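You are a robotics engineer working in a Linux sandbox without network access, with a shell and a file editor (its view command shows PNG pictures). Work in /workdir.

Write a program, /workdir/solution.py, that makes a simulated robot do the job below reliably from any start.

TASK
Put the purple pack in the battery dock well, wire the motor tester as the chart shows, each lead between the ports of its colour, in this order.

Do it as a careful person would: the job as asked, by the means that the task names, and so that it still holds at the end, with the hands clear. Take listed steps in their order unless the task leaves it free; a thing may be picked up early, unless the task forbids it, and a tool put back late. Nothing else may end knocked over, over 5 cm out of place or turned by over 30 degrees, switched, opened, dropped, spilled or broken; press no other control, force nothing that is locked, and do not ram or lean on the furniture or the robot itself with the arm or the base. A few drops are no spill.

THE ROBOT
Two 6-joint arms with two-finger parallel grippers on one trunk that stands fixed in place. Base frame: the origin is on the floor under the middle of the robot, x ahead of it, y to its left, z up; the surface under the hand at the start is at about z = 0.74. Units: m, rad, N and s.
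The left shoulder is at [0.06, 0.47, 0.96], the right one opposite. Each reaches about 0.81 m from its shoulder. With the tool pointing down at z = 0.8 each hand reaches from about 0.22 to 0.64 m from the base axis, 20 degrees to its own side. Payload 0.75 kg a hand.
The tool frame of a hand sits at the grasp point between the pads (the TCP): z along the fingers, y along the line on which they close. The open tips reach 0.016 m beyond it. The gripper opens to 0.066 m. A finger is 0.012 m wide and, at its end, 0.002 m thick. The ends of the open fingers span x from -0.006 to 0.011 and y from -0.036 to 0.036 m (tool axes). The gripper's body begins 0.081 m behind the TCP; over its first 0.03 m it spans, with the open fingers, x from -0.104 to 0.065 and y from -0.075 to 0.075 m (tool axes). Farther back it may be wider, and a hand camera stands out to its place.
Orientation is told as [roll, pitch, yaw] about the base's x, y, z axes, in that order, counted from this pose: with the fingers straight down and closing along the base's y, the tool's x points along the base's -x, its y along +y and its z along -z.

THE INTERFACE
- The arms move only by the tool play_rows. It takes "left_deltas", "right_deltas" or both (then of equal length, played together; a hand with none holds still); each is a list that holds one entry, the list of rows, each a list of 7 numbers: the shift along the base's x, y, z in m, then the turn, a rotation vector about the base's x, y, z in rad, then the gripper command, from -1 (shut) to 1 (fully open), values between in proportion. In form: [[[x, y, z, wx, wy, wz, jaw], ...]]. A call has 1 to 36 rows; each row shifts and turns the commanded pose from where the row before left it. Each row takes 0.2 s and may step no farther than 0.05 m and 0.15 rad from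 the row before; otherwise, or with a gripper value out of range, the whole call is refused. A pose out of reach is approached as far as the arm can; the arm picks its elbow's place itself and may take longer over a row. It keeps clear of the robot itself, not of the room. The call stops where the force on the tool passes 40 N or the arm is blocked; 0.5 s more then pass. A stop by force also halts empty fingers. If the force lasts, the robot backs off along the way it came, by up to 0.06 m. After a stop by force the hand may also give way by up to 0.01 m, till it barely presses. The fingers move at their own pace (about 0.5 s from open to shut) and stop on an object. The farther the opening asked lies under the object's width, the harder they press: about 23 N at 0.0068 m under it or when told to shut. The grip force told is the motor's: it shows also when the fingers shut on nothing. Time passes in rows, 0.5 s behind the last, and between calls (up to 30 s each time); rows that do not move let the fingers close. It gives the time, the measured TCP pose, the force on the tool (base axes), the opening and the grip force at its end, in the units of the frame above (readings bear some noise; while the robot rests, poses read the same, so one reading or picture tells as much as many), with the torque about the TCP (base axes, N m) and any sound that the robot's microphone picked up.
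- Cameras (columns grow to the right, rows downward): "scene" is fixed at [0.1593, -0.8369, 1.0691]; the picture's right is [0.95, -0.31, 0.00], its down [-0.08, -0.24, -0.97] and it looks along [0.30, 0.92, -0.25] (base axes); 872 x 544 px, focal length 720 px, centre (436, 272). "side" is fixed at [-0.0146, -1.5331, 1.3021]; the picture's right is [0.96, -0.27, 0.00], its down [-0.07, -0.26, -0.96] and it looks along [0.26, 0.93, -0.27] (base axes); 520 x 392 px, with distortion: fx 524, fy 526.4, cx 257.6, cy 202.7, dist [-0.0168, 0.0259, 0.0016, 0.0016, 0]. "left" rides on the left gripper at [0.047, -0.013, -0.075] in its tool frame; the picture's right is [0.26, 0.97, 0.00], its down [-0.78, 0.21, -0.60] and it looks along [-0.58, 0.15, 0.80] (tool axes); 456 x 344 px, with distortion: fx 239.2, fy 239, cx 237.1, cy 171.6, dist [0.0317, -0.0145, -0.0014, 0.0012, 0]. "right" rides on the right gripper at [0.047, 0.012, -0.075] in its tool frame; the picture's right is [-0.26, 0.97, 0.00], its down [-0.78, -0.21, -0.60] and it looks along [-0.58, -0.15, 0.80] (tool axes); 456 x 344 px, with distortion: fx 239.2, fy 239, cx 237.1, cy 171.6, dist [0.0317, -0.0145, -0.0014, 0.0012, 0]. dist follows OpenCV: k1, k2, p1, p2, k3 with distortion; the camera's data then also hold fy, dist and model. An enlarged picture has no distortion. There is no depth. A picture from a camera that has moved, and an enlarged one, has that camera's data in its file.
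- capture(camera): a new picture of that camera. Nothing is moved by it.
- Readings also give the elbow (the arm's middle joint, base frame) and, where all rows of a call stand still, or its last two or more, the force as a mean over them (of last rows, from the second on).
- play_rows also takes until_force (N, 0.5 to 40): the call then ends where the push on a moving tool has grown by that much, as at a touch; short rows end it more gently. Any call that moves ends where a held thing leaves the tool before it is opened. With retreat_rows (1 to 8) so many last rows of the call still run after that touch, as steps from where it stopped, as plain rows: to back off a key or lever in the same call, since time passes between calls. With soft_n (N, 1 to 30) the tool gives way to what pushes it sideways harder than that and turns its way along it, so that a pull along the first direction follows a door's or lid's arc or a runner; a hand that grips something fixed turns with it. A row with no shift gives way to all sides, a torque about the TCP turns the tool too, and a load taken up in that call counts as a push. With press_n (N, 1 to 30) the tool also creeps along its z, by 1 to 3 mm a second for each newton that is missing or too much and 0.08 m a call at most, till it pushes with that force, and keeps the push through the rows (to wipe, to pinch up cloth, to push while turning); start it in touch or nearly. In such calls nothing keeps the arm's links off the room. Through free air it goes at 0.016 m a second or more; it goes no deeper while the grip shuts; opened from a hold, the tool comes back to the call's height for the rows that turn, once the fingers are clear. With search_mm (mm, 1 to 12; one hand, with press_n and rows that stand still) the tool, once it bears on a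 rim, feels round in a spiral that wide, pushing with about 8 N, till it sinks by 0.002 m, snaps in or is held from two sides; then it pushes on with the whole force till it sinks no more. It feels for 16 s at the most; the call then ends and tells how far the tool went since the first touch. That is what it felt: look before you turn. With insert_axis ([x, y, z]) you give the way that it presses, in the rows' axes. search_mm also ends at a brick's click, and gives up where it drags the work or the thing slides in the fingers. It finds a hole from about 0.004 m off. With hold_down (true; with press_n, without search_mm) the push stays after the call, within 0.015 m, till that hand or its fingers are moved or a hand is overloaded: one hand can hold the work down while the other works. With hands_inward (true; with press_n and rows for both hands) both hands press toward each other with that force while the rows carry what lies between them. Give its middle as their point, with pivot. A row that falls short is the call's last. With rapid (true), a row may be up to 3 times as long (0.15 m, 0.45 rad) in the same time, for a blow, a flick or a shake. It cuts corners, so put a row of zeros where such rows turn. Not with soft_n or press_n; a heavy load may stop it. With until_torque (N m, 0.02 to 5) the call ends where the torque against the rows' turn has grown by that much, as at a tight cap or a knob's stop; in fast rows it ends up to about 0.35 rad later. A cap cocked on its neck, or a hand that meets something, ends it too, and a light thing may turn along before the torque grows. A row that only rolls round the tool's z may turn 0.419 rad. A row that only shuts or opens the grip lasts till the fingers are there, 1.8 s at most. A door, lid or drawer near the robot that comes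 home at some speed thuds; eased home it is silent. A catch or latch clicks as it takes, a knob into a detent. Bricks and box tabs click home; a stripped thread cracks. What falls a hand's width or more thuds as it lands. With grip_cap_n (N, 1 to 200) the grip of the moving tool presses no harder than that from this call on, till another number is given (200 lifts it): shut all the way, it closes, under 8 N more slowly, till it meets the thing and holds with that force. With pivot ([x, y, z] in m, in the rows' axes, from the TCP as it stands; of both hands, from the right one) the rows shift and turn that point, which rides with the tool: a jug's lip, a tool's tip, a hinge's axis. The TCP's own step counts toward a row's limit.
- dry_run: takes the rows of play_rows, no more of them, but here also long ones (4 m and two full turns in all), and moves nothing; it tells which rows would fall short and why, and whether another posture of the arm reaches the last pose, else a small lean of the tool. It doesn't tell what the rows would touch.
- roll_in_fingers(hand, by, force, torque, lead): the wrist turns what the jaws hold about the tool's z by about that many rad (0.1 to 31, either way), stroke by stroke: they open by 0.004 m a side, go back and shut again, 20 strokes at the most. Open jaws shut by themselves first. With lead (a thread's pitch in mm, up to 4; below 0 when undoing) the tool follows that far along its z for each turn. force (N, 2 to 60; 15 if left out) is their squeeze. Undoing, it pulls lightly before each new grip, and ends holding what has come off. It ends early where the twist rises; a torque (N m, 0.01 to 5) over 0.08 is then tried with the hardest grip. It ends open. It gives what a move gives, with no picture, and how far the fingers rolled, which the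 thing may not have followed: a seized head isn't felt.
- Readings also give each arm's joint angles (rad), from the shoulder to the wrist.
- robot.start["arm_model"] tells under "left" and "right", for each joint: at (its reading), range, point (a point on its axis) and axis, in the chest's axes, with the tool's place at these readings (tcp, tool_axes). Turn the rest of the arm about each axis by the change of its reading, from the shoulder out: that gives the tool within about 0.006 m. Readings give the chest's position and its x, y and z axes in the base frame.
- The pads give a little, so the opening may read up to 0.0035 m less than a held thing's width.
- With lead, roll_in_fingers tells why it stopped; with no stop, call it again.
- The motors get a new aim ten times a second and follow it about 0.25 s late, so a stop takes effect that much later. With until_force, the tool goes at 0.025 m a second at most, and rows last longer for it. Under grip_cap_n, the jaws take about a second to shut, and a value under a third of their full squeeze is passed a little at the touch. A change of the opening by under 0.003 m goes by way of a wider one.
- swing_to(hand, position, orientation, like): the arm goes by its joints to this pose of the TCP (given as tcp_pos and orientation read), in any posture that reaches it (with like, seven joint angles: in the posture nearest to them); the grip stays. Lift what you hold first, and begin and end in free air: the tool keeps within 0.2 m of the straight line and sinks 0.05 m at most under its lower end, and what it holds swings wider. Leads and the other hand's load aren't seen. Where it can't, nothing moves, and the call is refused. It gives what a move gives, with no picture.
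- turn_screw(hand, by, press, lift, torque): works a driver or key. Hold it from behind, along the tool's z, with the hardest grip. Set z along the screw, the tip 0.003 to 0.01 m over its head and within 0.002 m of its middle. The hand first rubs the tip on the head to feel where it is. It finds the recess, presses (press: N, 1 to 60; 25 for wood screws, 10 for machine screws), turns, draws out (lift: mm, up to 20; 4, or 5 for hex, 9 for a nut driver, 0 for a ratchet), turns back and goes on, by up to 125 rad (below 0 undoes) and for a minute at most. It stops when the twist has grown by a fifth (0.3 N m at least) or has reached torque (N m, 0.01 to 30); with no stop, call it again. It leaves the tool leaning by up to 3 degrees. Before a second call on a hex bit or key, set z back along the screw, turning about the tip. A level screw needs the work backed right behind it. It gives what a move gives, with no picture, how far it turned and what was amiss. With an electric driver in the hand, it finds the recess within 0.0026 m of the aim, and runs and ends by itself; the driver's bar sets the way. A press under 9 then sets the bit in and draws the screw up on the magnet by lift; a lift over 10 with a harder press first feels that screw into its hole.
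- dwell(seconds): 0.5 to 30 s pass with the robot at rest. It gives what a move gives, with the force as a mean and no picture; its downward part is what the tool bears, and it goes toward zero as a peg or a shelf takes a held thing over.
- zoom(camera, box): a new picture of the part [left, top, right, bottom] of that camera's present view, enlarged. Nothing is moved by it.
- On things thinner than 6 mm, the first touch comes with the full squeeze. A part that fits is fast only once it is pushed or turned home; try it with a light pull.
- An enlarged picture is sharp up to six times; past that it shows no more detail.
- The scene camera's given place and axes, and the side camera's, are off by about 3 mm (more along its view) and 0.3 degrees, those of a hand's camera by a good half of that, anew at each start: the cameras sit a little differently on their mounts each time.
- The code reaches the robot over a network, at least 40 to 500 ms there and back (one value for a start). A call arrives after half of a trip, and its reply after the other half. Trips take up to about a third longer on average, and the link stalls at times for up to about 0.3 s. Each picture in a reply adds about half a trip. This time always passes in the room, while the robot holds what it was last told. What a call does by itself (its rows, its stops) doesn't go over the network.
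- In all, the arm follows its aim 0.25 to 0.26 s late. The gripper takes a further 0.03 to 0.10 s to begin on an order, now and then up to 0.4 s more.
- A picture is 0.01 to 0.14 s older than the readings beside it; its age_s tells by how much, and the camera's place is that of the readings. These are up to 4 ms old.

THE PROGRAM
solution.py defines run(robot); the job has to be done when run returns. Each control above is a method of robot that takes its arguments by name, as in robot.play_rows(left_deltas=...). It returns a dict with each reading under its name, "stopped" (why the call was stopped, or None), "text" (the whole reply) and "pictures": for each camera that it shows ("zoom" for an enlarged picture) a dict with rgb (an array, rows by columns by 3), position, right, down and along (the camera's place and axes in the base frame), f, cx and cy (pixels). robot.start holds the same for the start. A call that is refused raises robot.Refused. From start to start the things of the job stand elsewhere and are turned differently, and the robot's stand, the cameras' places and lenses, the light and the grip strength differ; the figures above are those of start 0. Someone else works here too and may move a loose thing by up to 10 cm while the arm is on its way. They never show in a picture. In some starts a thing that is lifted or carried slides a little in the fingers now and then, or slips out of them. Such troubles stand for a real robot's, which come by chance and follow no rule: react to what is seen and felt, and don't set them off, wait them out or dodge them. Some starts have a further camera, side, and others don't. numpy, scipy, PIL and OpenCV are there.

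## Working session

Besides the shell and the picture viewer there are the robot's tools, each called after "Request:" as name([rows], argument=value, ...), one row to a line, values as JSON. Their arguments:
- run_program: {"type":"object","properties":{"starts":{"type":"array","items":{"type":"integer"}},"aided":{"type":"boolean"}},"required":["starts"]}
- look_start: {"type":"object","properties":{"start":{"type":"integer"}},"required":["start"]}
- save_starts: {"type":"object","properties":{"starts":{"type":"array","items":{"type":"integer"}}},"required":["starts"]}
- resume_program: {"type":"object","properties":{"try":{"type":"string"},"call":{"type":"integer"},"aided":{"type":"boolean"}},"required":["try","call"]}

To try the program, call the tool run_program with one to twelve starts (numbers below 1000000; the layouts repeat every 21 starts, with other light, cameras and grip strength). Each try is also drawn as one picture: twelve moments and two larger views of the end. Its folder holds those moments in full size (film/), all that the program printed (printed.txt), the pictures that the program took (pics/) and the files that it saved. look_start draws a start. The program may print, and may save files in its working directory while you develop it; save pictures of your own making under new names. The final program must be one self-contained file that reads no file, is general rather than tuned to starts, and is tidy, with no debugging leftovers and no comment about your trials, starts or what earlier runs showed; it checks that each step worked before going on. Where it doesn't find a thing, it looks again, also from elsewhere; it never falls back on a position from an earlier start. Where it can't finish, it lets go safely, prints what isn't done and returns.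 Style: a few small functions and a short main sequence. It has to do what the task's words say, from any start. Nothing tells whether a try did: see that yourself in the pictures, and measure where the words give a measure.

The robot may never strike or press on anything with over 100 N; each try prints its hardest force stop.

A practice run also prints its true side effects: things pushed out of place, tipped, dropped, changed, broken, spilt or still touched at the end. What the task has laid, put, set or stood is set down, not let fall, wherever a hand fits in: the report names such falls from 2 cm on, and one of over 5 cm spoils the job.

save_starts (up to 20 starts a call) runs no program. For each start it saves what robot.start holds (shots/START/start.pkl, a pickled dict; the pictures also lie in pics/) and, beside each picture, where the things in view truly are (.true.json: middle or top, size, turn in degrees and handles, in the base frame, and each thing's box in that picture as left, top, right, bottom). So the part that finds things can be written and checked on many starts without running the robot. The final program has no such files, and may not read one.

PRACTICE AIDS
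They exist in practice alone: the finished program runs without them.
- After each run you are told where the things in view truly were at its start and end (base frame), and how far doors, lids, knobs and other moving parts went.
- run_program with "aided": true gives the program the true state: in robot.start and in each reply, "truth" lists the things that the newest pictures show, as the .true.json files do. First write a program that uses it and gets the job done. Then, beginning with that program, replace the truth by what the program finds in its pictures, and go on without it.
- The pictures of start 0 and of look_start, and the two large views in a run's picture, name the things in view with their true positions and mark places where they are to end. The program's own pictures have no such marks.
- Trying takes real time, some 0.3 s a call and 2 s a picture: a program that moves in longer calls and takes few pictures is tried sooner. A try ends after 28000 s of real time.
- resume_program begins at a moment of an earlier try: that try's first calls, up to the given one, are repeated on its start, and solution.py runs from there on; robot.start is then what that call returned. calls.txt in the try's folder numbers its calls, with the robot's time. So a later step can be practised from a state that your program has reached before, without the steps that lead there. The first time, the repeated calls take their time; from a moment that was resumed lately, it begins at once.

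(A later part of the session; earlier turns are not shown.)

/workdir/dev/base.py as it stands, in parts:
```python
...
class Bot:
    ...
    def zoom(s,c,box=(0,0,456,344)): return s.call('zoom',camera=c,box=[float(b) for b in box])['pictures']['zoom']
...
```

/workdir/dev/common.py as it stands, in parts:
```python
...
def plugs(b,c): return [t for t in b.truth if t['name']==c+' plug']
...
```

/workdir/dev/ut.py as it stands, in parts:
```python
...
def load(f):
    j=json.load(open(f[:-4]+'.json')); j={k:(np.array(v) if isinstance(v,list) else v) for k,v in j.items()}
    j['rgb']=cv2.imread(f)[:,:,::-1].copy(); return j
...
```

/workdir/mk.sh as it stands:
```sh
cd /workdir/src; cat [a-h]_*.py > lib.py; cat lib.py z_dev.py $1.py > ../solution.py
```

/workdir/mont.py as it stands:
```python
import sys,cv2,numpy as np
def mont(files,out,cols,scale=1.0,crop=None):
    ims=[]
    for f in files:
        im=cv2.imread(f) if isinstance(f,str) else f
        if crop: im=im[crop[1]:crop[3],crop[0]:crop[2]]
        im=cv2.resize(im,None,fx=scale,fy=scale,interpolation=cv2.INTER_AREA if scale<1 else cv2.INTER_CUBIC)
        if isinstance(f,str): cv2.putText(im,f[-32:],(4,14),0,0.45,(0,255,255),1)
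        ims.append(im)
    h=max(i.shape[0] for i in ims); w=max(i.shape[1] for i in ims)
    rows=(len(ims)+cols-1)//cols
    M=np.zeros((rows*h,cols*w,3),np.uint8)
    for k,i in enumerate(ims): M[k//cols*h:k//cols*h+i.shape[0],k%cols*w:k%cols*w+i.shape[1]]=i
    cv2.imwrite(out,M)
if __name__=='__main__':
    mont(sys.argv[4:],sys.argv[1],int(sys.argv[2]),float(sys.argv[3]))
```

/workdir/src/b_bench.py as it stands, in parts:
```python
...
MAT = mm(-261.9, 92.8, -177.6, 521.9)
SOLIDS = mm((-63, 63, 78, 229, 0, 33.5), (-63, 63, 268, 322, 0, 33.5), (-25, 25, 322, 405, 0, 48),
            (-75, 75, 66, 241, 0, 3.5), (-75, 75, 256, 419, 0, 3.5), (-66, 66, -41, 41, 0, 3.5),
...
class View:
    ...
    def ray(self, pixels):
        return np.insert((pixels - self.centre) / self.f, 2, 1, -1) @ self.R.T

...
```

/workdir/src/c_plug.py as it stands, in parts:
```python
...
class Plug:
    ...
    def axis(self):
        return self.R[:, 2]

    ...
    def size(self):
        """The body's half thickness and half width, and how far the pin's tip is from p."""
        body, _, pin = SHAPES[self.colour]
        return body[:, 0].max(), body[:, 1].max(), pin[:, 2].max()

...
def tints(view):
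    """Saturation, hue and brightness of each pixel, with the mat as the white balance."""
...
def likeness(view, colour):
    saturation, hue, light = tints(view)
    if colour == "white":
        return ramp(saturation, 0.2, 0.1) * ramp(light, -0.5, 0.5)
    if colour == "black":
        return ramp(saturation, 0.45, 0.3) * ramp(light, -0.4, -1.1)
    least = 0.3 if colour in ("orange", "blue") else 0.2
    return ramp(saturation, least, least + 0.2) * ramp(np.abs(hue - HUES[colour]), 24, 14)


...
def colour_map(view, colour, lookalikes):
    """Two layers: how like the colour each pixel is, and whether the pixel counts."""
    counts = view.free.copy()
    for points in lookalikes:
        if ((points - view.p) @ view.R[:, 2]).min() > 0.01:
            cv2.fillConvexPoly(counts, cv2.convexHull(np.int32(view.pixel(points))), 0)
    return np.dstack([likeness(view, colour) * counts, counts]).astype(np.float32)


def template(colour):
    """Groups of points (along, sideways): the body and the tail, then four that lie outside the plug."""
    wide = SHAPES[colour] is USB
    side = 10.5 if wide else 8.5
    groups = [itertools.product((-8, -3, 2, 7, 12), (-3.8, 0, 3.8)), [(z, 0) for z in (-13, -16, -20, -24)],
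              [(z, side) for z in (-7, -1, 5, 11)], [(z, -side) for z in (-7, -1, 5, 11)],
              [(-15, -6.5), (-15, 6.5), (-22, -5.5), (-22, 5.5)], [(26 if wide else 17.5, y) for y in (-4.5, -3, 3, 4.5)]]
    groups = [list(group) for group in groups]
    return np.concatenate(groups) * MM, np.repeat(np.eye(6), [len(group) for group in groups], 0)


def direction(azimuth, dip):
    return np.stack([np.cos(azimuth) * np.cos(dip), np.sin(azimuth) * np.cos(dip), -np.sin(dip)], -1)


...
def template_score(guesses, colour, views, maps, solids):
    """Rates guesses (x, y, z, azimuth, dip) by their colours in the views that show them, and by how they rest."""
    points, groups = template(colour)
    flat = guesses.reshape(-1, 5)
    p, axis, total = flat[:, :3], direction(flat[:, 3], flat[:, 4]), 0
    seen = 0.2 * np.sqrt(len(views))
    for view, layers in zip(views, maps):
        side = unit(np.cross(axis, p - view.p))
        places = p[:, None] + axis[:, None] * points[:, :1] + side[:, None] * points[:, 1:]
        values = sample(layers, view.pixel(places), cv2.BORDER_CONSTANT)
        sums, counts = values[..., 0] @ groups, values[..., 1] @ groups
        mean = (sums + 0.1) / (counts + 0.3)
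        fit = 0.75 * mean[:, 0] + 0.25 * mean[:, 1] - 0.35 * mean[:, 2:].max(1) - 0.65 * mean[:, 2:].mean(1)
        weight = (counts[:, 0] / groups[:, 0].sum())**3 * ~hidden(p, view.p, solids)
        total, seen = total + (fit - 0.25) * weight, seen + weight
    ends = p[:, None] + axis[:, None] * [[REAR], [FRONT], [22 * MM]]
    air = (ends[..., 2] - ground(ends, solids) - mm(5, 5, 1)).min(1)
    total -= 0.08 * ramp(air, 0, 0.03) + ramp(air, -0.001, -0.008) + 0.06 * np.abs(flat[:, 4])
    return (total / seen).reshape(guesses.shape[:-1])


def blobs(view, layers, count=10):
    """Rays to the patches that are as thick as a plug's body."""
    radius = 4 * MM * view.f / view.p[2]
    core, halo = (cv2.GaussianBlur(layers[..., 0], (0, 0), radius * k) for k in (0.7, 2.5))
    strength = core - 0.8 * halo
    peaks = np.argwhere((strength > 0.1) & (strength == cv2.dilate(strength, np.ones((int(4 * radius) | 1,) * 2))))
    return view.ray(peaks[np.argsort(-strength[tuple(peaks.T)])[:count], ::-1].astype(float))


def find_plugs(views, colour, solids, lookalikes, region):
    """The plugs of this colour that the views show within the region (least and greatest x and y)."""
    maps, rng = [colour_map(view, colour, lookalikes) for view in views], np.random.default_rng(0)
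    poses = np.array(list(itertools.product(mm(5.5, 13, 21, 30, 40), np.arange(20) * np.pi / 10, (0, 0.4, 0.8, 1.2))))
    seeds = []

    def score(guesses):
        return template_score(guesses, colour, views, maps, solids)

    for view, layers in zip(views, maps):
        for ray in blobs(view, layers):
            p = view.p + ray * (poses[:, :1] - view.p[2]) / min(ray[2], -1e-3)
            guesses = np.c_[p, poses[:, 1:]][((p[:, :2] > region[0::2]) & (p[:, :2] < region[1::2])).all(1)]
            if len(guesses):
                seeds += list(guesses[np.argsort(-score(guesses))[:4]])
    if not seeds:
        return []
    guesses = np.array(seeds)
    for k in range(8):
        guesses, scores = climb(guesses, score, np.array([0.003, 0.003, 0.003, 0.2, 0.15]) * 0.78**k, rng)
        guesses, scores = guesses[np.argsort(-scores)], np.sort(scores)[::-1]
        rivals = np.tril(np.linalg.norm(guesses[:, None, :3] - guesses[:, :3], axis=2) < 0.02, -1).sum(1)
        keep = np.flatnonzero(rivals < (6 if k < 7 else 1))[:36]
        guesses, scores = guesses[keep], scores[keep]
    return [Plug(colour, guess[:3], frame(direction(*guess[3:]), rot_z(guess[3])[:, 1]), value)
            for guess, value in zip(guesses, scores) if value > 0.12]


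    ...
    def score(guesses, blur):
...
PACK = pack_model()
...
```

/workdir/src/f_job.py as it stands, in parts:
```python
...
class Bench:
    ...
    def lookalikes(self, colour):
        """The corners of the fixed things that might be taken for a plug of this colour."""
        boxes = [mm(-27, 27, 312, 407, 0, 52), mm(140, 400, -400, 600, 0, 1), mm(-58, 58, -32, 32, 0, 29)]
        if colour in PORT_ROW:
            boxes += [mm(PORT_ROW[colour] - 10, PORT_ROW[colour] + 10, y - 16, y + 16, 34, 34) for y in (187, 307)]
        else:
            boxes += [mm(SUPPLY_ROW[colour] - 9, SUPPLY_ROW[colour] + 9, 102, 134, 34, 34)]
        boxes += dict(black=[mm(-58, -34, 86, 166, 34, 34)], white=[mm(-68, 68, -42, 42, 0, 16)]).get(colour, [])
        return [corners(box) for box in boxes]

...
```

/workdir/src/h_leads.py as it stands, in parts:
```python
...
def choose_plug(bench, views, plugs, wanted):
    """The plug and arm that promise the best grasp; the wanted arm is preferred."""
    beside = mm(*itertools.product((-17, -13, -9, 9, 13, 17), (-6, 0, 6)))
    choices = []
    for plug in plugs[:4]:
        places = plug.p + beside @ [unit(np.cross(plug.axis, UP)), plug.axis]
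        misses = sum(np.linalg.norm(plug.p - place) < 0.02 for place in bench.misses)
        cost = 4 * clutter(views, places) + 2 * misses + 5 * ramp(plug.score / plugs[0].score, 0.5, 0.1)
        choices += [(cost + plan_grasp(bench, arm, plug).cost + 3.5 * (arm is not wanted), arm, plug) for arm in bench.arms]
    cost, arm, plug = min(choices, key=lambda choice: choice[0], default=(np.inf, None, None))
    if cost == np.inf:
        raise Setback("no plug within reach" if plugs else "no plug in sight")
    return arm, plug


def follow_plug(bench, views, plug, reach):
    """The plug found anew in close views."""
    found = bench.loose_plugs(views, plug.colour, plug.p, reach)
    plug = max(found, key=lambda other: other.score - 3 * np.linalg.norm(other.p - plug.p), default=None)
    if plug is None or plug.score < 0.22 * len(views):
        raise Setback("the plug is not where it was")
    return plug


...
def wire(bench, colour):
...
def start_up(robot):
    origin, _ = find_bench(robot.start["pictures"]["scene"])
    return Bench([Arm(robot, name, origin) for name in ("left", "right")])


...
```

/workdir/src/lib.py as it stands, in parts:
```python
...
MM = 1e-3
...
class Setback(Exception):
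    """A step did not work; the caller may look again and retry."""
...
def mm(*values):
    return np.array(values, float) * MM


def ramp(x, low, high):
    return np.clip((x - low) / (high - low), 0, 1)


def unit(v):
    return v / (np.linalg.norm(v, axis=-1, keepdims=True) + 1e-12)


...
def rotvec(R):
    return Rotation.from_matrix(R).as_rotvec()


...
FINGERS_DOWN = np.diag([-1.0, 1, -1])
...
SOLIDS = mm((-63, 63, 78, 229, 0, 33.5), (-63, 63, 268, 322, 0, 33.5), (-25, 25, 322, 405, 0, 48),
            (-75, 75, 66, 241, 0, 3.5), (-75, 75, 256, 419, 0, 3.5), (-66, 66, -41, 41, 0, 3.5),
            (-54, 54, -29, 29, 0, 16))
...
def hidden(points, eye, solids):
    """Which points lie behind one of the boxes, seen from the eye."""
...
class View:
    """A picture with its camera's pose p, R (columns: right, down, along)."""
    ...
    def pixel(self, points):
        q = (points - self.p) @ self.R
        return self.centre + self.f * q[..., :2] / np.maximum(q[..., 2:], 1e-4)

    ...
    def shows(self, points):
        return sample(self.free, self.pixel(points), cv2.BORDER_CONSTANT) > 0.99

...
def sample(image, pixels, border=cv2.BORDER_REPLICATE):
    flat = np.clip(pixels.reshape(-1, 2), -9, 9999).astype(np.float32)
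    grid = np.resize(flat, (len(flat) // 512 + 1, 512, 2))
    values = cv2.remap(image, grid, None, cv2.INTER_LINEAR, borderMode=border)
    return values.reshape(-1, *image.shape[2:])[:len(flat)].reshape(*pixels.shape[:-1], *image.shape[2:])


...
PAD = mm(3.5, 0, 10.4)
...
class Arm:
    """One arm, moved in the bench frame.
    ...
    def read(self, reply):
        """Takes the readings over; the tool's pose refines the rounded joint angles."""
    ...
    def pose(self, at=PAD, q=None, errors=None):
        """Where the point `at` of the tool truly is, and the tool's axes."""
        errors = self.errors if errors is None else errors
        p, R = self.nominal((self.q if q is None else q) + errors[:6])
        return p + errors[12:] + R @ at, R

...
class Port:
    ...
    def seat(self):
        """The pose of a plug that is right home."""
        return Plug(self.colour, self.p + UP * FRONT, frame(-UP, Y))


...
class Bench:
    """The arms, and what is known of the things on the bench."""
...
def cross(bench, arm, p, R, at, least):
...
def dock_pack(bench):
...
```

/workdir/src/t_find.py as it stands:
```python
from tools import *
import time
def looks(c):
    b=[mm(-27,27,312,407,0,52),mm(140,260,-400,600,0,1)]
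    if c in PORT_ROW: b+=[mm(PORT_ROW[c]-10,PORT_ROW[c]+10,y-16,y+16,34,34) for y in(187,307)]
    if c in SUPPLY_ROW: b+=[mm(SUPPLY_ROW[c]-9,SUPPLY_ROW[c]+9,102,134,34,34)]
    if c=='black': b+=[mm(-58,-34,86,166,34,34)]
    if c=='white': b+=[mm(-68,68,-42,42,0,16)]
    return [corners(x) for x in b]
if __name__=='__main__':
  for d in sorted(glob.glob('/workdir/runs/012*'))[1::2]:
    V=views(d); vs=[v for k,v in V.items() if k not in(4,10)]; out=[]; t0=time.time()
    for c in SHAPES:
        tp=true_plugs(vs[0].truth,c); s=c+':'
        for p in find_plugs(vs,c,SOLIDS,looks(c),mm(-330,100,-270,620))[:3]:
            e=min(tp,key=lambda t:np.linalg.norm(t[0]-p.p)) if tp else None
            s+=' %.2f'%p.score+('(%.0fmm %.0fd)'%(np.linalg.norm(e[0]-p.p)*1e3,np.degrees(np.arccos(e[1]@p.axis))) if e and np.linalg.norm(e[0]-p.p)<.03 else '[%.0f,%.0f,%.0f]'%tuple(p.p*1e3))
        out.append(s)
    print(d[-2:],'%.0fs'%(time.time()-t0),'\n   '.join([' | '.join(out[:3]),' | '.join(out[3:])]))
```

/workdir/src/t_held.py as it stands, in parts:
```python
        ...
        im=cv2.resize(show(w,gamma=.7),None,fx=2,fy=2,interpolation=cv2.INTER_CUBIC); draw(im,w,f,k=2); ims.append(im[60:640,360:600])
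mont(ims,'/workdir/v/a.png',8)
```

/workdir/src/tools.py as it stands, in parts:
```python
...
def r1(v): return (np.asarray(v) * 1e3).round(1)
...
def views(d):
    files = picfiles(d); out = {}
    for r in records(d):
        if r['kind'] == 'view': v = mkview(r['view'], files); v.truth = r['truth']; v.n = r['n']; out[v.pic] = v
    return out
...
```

```bash
cd /workdir/src; python3 - <<'E'
s=open('c_plug.py').read()
a=s.index("    p, axis, total = flat[:, :3]"); b=s.index("    ends = p[:, None]")
s=s[:a]+'''    p, axis = flat[:, :3], direction(flat[:, 3], flat[:, 4])
    total, seen = np.zeros(len(p)), np.full(len(p), 0.2 * np.sqrt(len(views)))
    for view, layers in zip(views, maps):
        i = np.flatnonzero(view.shows(p))
        side = unit(np.cross(axis[i], p[i] - view.p))
        places = p[i, None] + axis[i, None] * points[:, :1] + side[:, None] * points[:, 1:]
        values = sample(layers, view.pixel(places), cv2.BORDER_CONSTANT)
        sums, counts = values[..., 0] @ groups, values[..., 1] @ groups
        mean = (sums + 0.1) / (counts + 0.3)
        fit = 0.75 * mean[:, 0] + 0.25 * mean[:, 1] - 0.35 * mean[:, 2:].max(1) - 0.65 * mean[:, 2:].mean(1)
        weight = (counts[:, 0] / groups[:, 0].sum())**3 * ~hidden(p[i], view.p, solids)
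        total[i] += (fit - 0.25) * weight
        seen[i] += weight
'''+s[b:]
s=s.replace("def blobs(view, layers, count=10)","def blobs(view, layers, count=7)").replace("np.argsort(-score(guesses))[:4]]","np.argsort(-score(guesses))[:3]]")
open('c_plug.py','w').write(s)
E
cat > t_tmp.py <<'E'
from tools import *
from t_find import looks
import time
ims=[]
for d in ('012_23','012_28','012_33','012_38','012_21','012_29'):
    V=views(d); vs=[V[k] for k in (7,8,9,11)]; t0=time.time(); ps=find_plugs(vs,'black',SOLIDS,looks('black'),mm(-330,100,-270,500)); print([('%.2f'%p.score,r1(p.p)) for p in ps[:3]],'%.1f'%(time.time()-t0))
    for v in vs:
        for p in ps[:2]:
            if v.shows(p.p[None])[0] and len(ims)<36:
                c=v.pixel(p.p).astype(int); cut=lambda im:cv2.resize(cv2.copyMakeBorder(im,25,25,25,25,0)[c[1]:c[1]+50,c[0]:c[0]+50],None,fx=2.6,fy=2.6)
                s,h,l=tints(v); m=np.uint8(255*np.dstack([ramp(s,.45,.3),ramp(l,-.4,-1.1),ramp(l,-.4,-1.1)])); ims.append(np.hstack([cut(v.rgb[:,:,::-1].copy()),cut(m)]))
mont(ims,'/workdir/v/a.png',6)
E
python3 t_tmp.py
```

```text
[('0.37', array([-292.6,  217.8,   22.8])), ('0.35', array([-285.7,  191.1,   39.3])), ('0.34', array([-241.3,  -76.4,    7.5]))] 0.7
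[('0.40', array([-297.9,  243.1,    7.4])), ('0.29', array([-227.5, -177.2,    7.4])), ('0.24', array([-257.1,   41.9,    7.4]))] 0.8
[('0.37', array([-297. ,  243.7,    4.6])), ('0.20', array([-234.8,   38.8,   10.7])), ('0.18', array([-278.9,  -35.7,   37.7]))] 0.8
[('0.35', array([-296.1,  243.3,    6.7])), ('0.32', array([-157. ,   25.1,    5.8])), ('0.21', array([-64. ,  85.9,  18.6]))] 0.9
[('0.40', array([-295.4,  232.9,   13.4])), ('0.37', array([-287.4,  204. ,   33.6])), ('0.31', array([-227.8, -137.4,    7.1]))] 0.6
[('0.33', array([-81.3,  25.3,   6.3])), ('0.14', array([-63.3,  86.6,  19. ]))] 0.7
```

View /workdir/v/a.png

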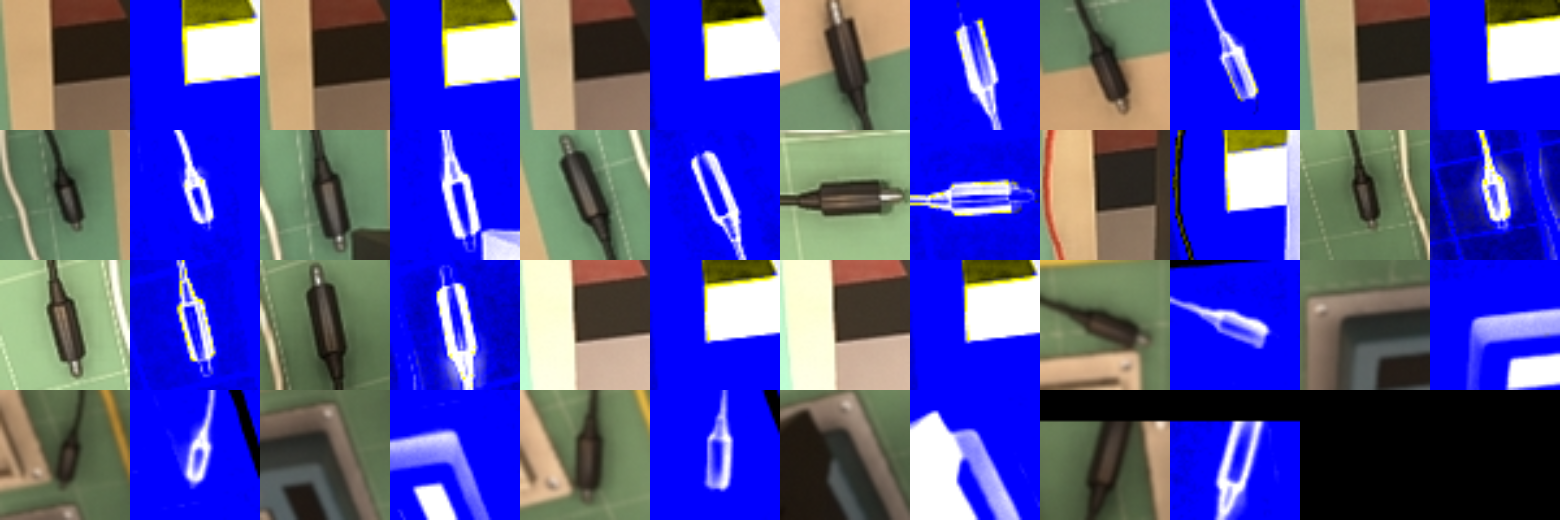

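```bash
cd /workdir/src; python3 - <<'E'
s=open('c_plug.py').read()
a=s.index("    counts = view.free.copy()"); b=s.index("def template(")
s=s[:a]+'''    rays = view.ray(np.dstack(np.indices(view.free.shape)[::-1]))
    below = view.p[:2] - rays[..., :2] * view.p[2] / np.minimum(rays[..., 2:], -1e-3)
    counts = view.free * ((below > WORKTOP[0::2]) & (below < WORKTOP[1::2])).all(2)
    for points in lookalikes:
        if ((points - view.p) @ view.R[:, 2]).min() > 0.01:
            cv2.fillConvexPoly(counts, cv2.convexHull(np.int32(view.pixel(points))), 0)
    highlight = cv2.getStructuringElement(cv2.MORPH_ELLIPSE, (int(6 * MM * view.f / view.p[2]) | 1,) * 2)
    like = cv2.morphologyEx(np.float32(likeness(view, colour) * counts), cv2.MORPH_CLOSE, highlight)
    return np.dstack([like * counts, counts]).astype(np.float32)


'''+s[b:]
s=s.replace("ramp(light, -0.4, -1.1)","ramp(light, -0.35, -0.95)")
open('c_plug.py','w').write(s)
s=open('b_bench.py').read()
s=s.replace("SOLIDS = mm(","WORKTOP = mm(-294, 140, -250, 700)\nSOLIDS = mm(",1)
open('b_bench.py','w').write(s)
s=open('f_job.py').read()
s=s.replace("mm(140, 400, -400, 600, 0, 1), ","")
open('f_job.py','w').write(s)
E
sed -i 's/\[1::2\]:/[0::2]:/' t_find.py; python3 t_tmp.py; python3 t_find.py
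```

```text
[('0.53', array([-241.3,  148.1,    9.4])), ('0.46', array([-241.8,  -76.5,    6.6])), ('0.32', array([-63.6,  85.6,  19.2]))] 1.2
[('0.46', array([-257.9,   44.1,    4.9])), ('0.35', array([-227.7, -172.7,    8.6])), ('0.30', array([-63.5,  85.2,  19.5]))] 1.1
[('0.56', array([-235.5,   40.9,    9. ])), ('0.31', array([-212.5, -174.1,    5.8])), ('0.30', array([-64. ,  83.8,  20.8]))] 0.9
[('0.49', array([-157.1,   25.3,    5.3])), ('0.31', array([-63.1,  85.1,  18.6])), ('0.22', array([-66.6, 123.4,  24. ]))] 1.3
[('0.56', array([-217.8,   86.6,    5.7])), ('0.53', array([-227.4, -139.7,    5.2])), ('0.29', array([-64.1,  84.4,  20.1]))] 1.1
[('0.46', array([-81.1,  25.7,   5.8])), ('0.25', array([-180.8, -175.1,    4.5])), ('0.24', array([-63. ,  87.4,  18.2]))] 1.2
21 21s white: 0.48(2mm 2d) 0.43(2mm 7d) 0.31[-71,279,9] | orange: 0.41(2mm 3d) 0.37(3mm 7d) 0.20[-59,587,31] | yellow: 0.58(2mm 3d) 0.54(3mm 13d) 0.19[-85,-15,9]
   blue: 0.40(1mm 8d) 0.34(11mm 22d) | red: 0.59[-240,182,7] 0.51(3mm 2d) 0.30[-81,607,23] | black: 0.54[-218,88,5] 0.51[-227,-140,7] 0.29[-71,576,12]
26 20s white: 0.51(3mm 3d) 0.51(2mm 4d) 0.32[50,-103,24] | orange: 0.54(1mm 6d) 0.49(4mm 2d) 0.26[-54,593,29] | yellow: 0.63(2mm 4d) 0.62(2mm 13d) 0.25[-110,18,5]
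   blue: 0.63(1mm 4d) 0.57(3mm 3d) 0.18[-126,253,4] | red: 0.62[-219,250,6] 0.55(3mm 6d) 0.34[-68,583,20] | black: 0.52[-224,49,5] 0.37[-69,575,13] 0.35[-257,-174,6]
29 20s white: 0.58(2mm 1d) 0.56(2mm 4d) 0.35[-30,-124,26] | orange: 0.59(2mm 2d) 0.55(2mm 7d) 0.26[-58,569,37] | yellow: 0.59(4mm 2d) 0.57(2mm 14d) 0.28[-117,-50,4]
   blue: 0.64(2mm 2d) 0.60(2mm 10d) 0.19[-128,251,5] | red: 0.58[-231,325,7] 0.51(4mm 11d) 0.26[-45,606,11] | black: 0.36[-79,29,4] 0.33[-71,576,12] 0.28[-71,598,40]
35 21s white: 0.62(3mm 1d) 0.58(2mm 4d) 0.38[10,-147,28] | orange: 0.60(2mm 3d) 0.57(2mm 4d) 0.29[-66,579,34] | yellow: 0.62(3mm 1d) 0.59(2mm 16d) 0.29[-112,83,4]
   blue: 0.63(2mm 4d) 0.59(4mm 3d) 0.19[-110,264,5] | red: 0.63[-145,309,6] 0.59(2mm 13d) 0.29[-52,584,21] | black: 0.51[-230,-135,7] 0.40[-261,92,5] 0.34[-69,578,10]
```

```bash
cd /workdir/src; python3 - <<'E'
s=open('c_plug.py').read()
a=s.index("    highlight = cv2"); b=s.index("    return np.dstack([like")
s=s[:a]+'''    like = np.float32(likeness(view, colour) * counts)
    if colour == "black":
        highlight = np.ones((int(5 * MM * view.f / view.p[2]) | 1,) * 2)
        like = cv2.morphologyEx(like, cv2.MORPH_CLOSE, highlight)
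'''+s[b:]
open('c_plug.py','w').write(s)
s=open('h_leads.py').read()
s=s.replace("plug.score < 0.22 * len(views)","plug.score < 0.3").replace("5 * ramp(plug.score / plugs[0].score, 0.5, 0.1)","10 * ramp(plug.score, 0.45, 0.15)")
open('h_leads.py','w').write(s)
E
for r in 008 009 010 011; do echo $r $(ls ../runs/${r}_start0/pics/*.png | sed -n '1p;5p;$p' | xargs -n1 basename) $(head -c 150 ../runs/${r}_start0/calls.txt | head -2) $(wc -l < ../runs/${r}_start0/calls.txt); done; grep -n "restore" ../dev/e*.py | head -3
cat > z_dev.py <<'E'


# ======== development only
import pickle, time, os, glob, traceback
np.set_printoptions(precision=4, suppress=True, linewidth=190, legacy='1.25')
def log(*a): open('log.txt', 'a').write('%d t=%.0f ' % (REC.n, REC.t) + ' '.join(map(str, a)) + '\n')
def r1(v): return '[' + ' '.join('%.1f' % x for x in np.asarray(v) * 1e3) + ']'
class Recorder:
    def __init__(s, robot):
        global REC; REC = s
        s.robot, s.start, s.Refused, s.n, s.pics, s.t = robot, robot.start, robot.Refused, 0, 0, robot.start.get('t', 0)
        s.truth = robot.start.get('truth'); s.f = open('rec.pkl', 'wb'); s.origin = None; s.bench = None
        for t in s.truth or []:
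            if 'dock' in t['name']: s.origin = np.r_[t['top'][:2], .74]
    def keep(s, **kw): pickle.dump(dict(n=s.n, pic=s.pics, truth=s.truth, origin=s.origin, **kw), s.f); s.f.flush()
    def __getattr__(s, name):
        def call(**kw):
            r = getattr(s.robot, name)(**kw); s.n += 1; s.t = r.get('t', s.t); s.truth = r.get('truth', s.truth); s.pics += len(r.get('pictures', {}))
            ex = {k: v for k, v in r.items() if k in ('heard', 'stopped') and v}
            if ex: log('   !', ex)
            s.keep(kind='call', name=name, kw=kw, r={k: v for k, v in r.items() if k not in ('pictures', 'text', 'truth')})
            return r
        return call
def slim(v): return {k: x for k, x in v.__dict__.items() if k not in ('rgb', 'log', 'free', 'smooth')} | dict(mask=cv2.imencode('.png', np.uint8(v.free * 255))[1])
def fat(d):
    v = View.__new__(View); v.__dict__.update(d); v.rgb = cv2.imdecode(d['png'], 1); v.smooth = cv2.GaussianBlur(v.rgb.astype(np.float32), (0, 0), 0.8)
    v.log = np.log(v.smooth + 25); v.free = cv2.imdecode(d['mask'], 0).astype(np.float32) / 255; return v
def hl(R):
    e = Rotation.from_matrix(R @ FINGERS_DOWN).as_euler('xyz', degrees=True); return '%d/%d/%d' % (round(e[2]), round(-e[1]), round(e[0]))
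def trace(name, after=None, before=None, owner=None):
    f = getattr(owner, name) if owner else globals()[name]
    def g(*a, **kw):
        if before: before(*a, **kw)
        r = f(*a, **kw)
        if after:
            try: after(r, *a, **kw)
            except Exception: log(traceback.format_exc())
        return r
    setattr(owner, name, g) if owner else globals().__setitem__(name, g)
S = {}
def true_near(colour, p):
    out = []
    for t in REC.truth or []:
        if t['name'] == colour + ' plug' and REC.origin is not None:
            y, k = np.radians([t['yaw'], t['tilt']]); d = np.array([-np.sin(y) * np.sin(k), np.cos(y) * np.sin(k), -np.cos(k)])
            out.append((np.array(t['centre']) - REC.origin + d * (.019 - t['size'][2] / 2), d))
    return min(out, key=lambda t: np.linalg.norm(t[0] - p), default=None)
def ps(p):
    s = '%s az%.0f dip%.0f s%.2f' % (r1(p.p), np.degrees(np.arctan2(p.axis[1], p.axis[0])), -np.degrees(np.arcsin(p.axis[2])), p.score)
    if p.keyed: s += ' roll%.0f' % np.degrees(np.arcsin(p.R[2, 1]))
    t = true_near(p.colour, p.p)
    return s + (' err %s %.0fd' % (r1(p.p - t[0]), np.degrees(np.arccos(min(t[1] @ p.axis, 1)))) if t and np.linalg.norm(t[0] - p.p) < .04 else '')
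def after_look(v, s, *a, **kw):
    v.pic = REC.pics; v.gap = s.gap; REC.keep(kind='view', view=slim(v))
    log('    look', s.name, 'pic', v.pic, v.located and '%.0f' % S['score'], 'corr', r1(s.pose()[0] - S['before']), 'at', r1(s.pose()[0]), hl(s.pose()[1]), 'gap %.1f' % (s.gap * 1e3))
trace('look', after_look, lambda s, *a, **kw: S.update(before=s.pose()[0]), Arm)
trace('locate', lambda r, *a, **kw: S.update(score=r[0]))
def after_fit(r, views, *a):
    REC.keep(kind='fit', plug=(r.colour, r.p, r.R, r.score), pics=[v.pic for v in views], local=abs(views[0].p[2] + .075) < .012); S['fit'] = r
trace('fit_plug', after_fit)
def after_held(h, arm, *a):
    p, R = arm.pose(np.zeros(3)); t = true_near(h.colour, p); s = ''
    if t: s = 'tip err %s true slant %.0f' % (r1(p + R @ h.tip - t[0] - t[1] * h.size[2]), np.degrees(np.arctan2(t[1] @ R[:, 0], t[1] @ R[:, 2])))
    log('  held', r1(h.p), 'slant %.0f yaw %.1f s%.2f' % (h.slant, np.degrees(h.axis[1]), h.score), s)
trace('measure_held', after_held)
trace('loose_plugs', lambda r, *a: (log('  found', ' | '.join(ps(p) for p in r[:3])), REC.keep(kind='found', plugs=[(p.colour, p.p, p.R, p.score) for p in r[:3]], pics=[v.pic for v in a[1]])), owner=Bench)
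trace('choose_plug', lambda r, *a: log(' chosen', r[0].name, r1(r[1].p)))
trace('plan_grasp', lambda r, b, arm, plug, *a: a and log('  grasp plan %.1f' % r.cost, r.cost < 99 and (r1(r.p) + ' ' + hl(r.R)), ps(plug)))
trace('grasp_plug', lambda r, b, arm, *a: log('  gripped', r1(r.p), 'slant %.0f gap %.1f' % (r.slant, arm.gap * 1e3), r1(arm.pose()[0])))
for name in ('plan_pivot', 'plan_release'): trace(name, lambda r, *a, name=name: log(' ', name, '%.1f' % r.cost, r.cost < 99 and (r1(r.p) + ' ' + hl(r.R))))
trace('plan_pack', lambda r, *a: log(' plan_pack %.1f' % r[0], r[1] and hl(r[1][1]), r1(r[3][0])))
def after_pack(r, *a):
    s = ''
    for t in REC.truth or []:
        if 'pack' in t['name'] and r[1]: s = 'err %s yaw %s tilt %s' % (r1(r[1][0] + r[1][1] @ mm(0, 0, 12.5) - t['centre'] + REC.origin), t['yaw'] + 90, t['tilt'])
    log('  pack %.0f' % r[0], r1(r[1][0]), np.degrees(rotvec(r[1][1])).round(1), s)
trace('fit_pack', after_pack)
trace('is_seated', lambda r, v, port: log('  seated', r, r1(S['fit'].p - port.seat.p), ps(S['fit'])))
def after_nudge(r, s, p, R, at=PAD, push=0):
    if push: log('      push %.1f' % push, 'to', r1(p), 'is', r1(s.pose(at)[0]), 'F', s.reply[s.name + '_contact_force'], 'gap %.1f' % (s.gap * 1e3))
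trace('nudge', after_nudge, owner=Arm)
def snapshot(bench, *a):
    d = dict(bench.__dict__); d.pop('held', None); d['overview'] = [slim(v) | dict(png=cv2.imencode('.png', v.rgb)[1]) for v in bench.overview]
    d['arms'] = [{k: v for k, v in a.__dict__.items() if k != 'robot'} | dict(reply={k: v for k, v in a.reply.items() if k != 'pictures'}) for a in bench.arms]
    d['leads'] = {c: [p.__dict__ for p in ports] for c, ports in bench.leads.items()}; d['origin'] = REC.origin
    pickle.dump(d, open('snap_%d.pkl' % REC.n, 'wb'))
def restore(robot, run, n):
    d = pickle.load(open(glob.glob('/workdir/runs/%s/snap_%d.pkl' % (run.replace('_', '_start'), n))[0], 'rb')); b = Bench([]); REC.n = n; REC.origin = d.pop('origin')
    b.__dict__.update(d); b.overview = [fat(v) for v in d['overview']]; b.leads = {c: [Port(**p) for p in ports] for c, ports in d['leads'].items()}; b.arms = []
    for s in d['arms']: a = Arm.__new__(Arm); a.__dict__.update(s); a.robot = robot; b.arms.append(a)
    return b
trace('plug_in', before=lambda b, arm, port, *a: (snapshot(b), log('== PLUG', port.colour, port.name, arm.name, 'cpu %.0f' % time.process_time())))
trace('move_pack', before=lambda b, *a: (snapshot(b), log('== PACK')))
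def setback_init(s, *a): Exception.__init__(s, *a); log('** SETBACK', *a)
Setback.__init__ = setback_init
def scene(centre, size):
    v = View(REC.scene_pic); u = v.pixel(centre + REC.origin); h = size * v.f / np.linalg.norm(centre + REC.origin - v.p)
    REC.zoom(camera='scene', box=[float(x) for x in np.clip(np.r_[u - [1.5 * h, h], u + [1.5 * h, h]], 0, [872, 544] * 2)]); log('    scene pic', REC.pics)
_run = run
def run(robot):
    _run(Recorder(robot))
E
cat > x2.py <<'E'
def run(robot):
    robot = Recorder(robot); bench = start_up(robot)
    if dock_pack(bench): wire(bench, 'white')
E
sh ../mk.sh x2
```

```text
008 000_left.png 004_zoom.png 088_zoom.png 1 1.5 s swing_to 2 2.8 s swing_to 76
009 000_left.png 000_side.png 1 2.4 s swing_to 2 3.8 s play_rows 79
010 000_left.png 004_zoom.png 112_zoom.png 1 1.4 s swing_to 2 2.8 s swing_to 99
011 062_zoom.png 062_zoom.png 1 1.5 s swing_to 2 2.8 s swing_to 94
../dev/e9.py:2:    b,arms,kw=restore(robot,'008_start0/state52.pkl'); a=arms['left']; c='blue'; tip,R=kw['tip'],kw['R']; port=np.array([-.048,.282,.034])
```

Request:
run_program(starts=[1], aided=true)

```text
start 1: the program ran to its end; ended at 685 s after 500 calls; force stops 0; side effects: none; picture: runs/013_start1/film.png
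truly, at the start (base frame, m): purple pack middle [0.521, -0.236, 0.752], turned -72.0 degrees; battery dock well top [0.542, -0.102, 0.744], turned -90.0 degrees; blue lead middle [0.454, 0.181, 0.743]; blue plug middle [0.442, 0.296, 0.746], turned 6.0 degrees; blue plug middle [0.457, 0.064, 0.746], turned -175.0 degrees; yellow lead middle [0.44, -0.174, 0.743]; yellow plug middle [0.428, -0.058, 0.746], turned 4.0 degrees; yellow plug middle [0.446, -0.29, 0.746], turned -176.0 degrees; orange lead middle [0.395, 0.206, 0.743]; orange plug middle [0.384, 0.322, 0.746], turned 3.0 degrees; orange plug middle [0.401, 0.089, 0.746], turned -176.0 degrees; white lead middle [0.341, -0.053, 0.743]; white plug middle [0.293, 0.05, 0.744], turned 23.0 degrees; white plug middle [0.383, -0.159, 0.744], turned -157.0 degrees; red lead middle [0.395, 0.309, 0.745]; red plug middle [0.387, 0.42, 0.746], turned 11.0 degrees
truly, at the end (base frame, m): purple pack middle [0.541, -0.101, 0.756], turned -90.0 degrees; battery dock well top [0.542, -0.102, 0.744], turned -90.0 degrees; blue lead middle [0.447, 0.18, 0.745]; blue plug middle [0.438, 0.297, 0.746], turned 4.0 degrees; blue plug middle [0.454, 0.064, 0.746], turned -172.0 degrees; yellow lead middle [0.44, -0.174, 0.743]; yellow plug middle [0.428, -0.058, 0.746], turned 5.0 degrees; yellow plug middle [0.446, -0.29, 0.746], turned -176.0 degrees; orange lead middle [0.4, 0.209, 0.743]; orange plug middle [0.392, 0.325, 0.746], turned 5.0 degrees; orange plug middle [0.401, 0.092, 0.746], turned -177.0 degrees; white lead middle [0.568, 0.237, 0.804]; white plug middle [0.51, 0.242, 0.758], turned 32.0 degrees; white plug middle [0.591, 0.18, 0.786], turned 90.0 degrees; red lead middle [0.406, 0.304, 0.744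]; red plug middle [0.394, 0.417, 0.746], turned 11.0 degrees
white lead, motor port: the pin does not find the port
white lead, motor port: the plug is not squarely between the fingers
white lead, motor port: the plug is not squarely between the fingers
white lead, motor port: the pin does not find the port
white lead, tester port: the plug is not where it was
white lead, tester port: no plug within reach
white lead, tester port: the plug is not where it was
white lead, tester port: the plug is not where it was
```

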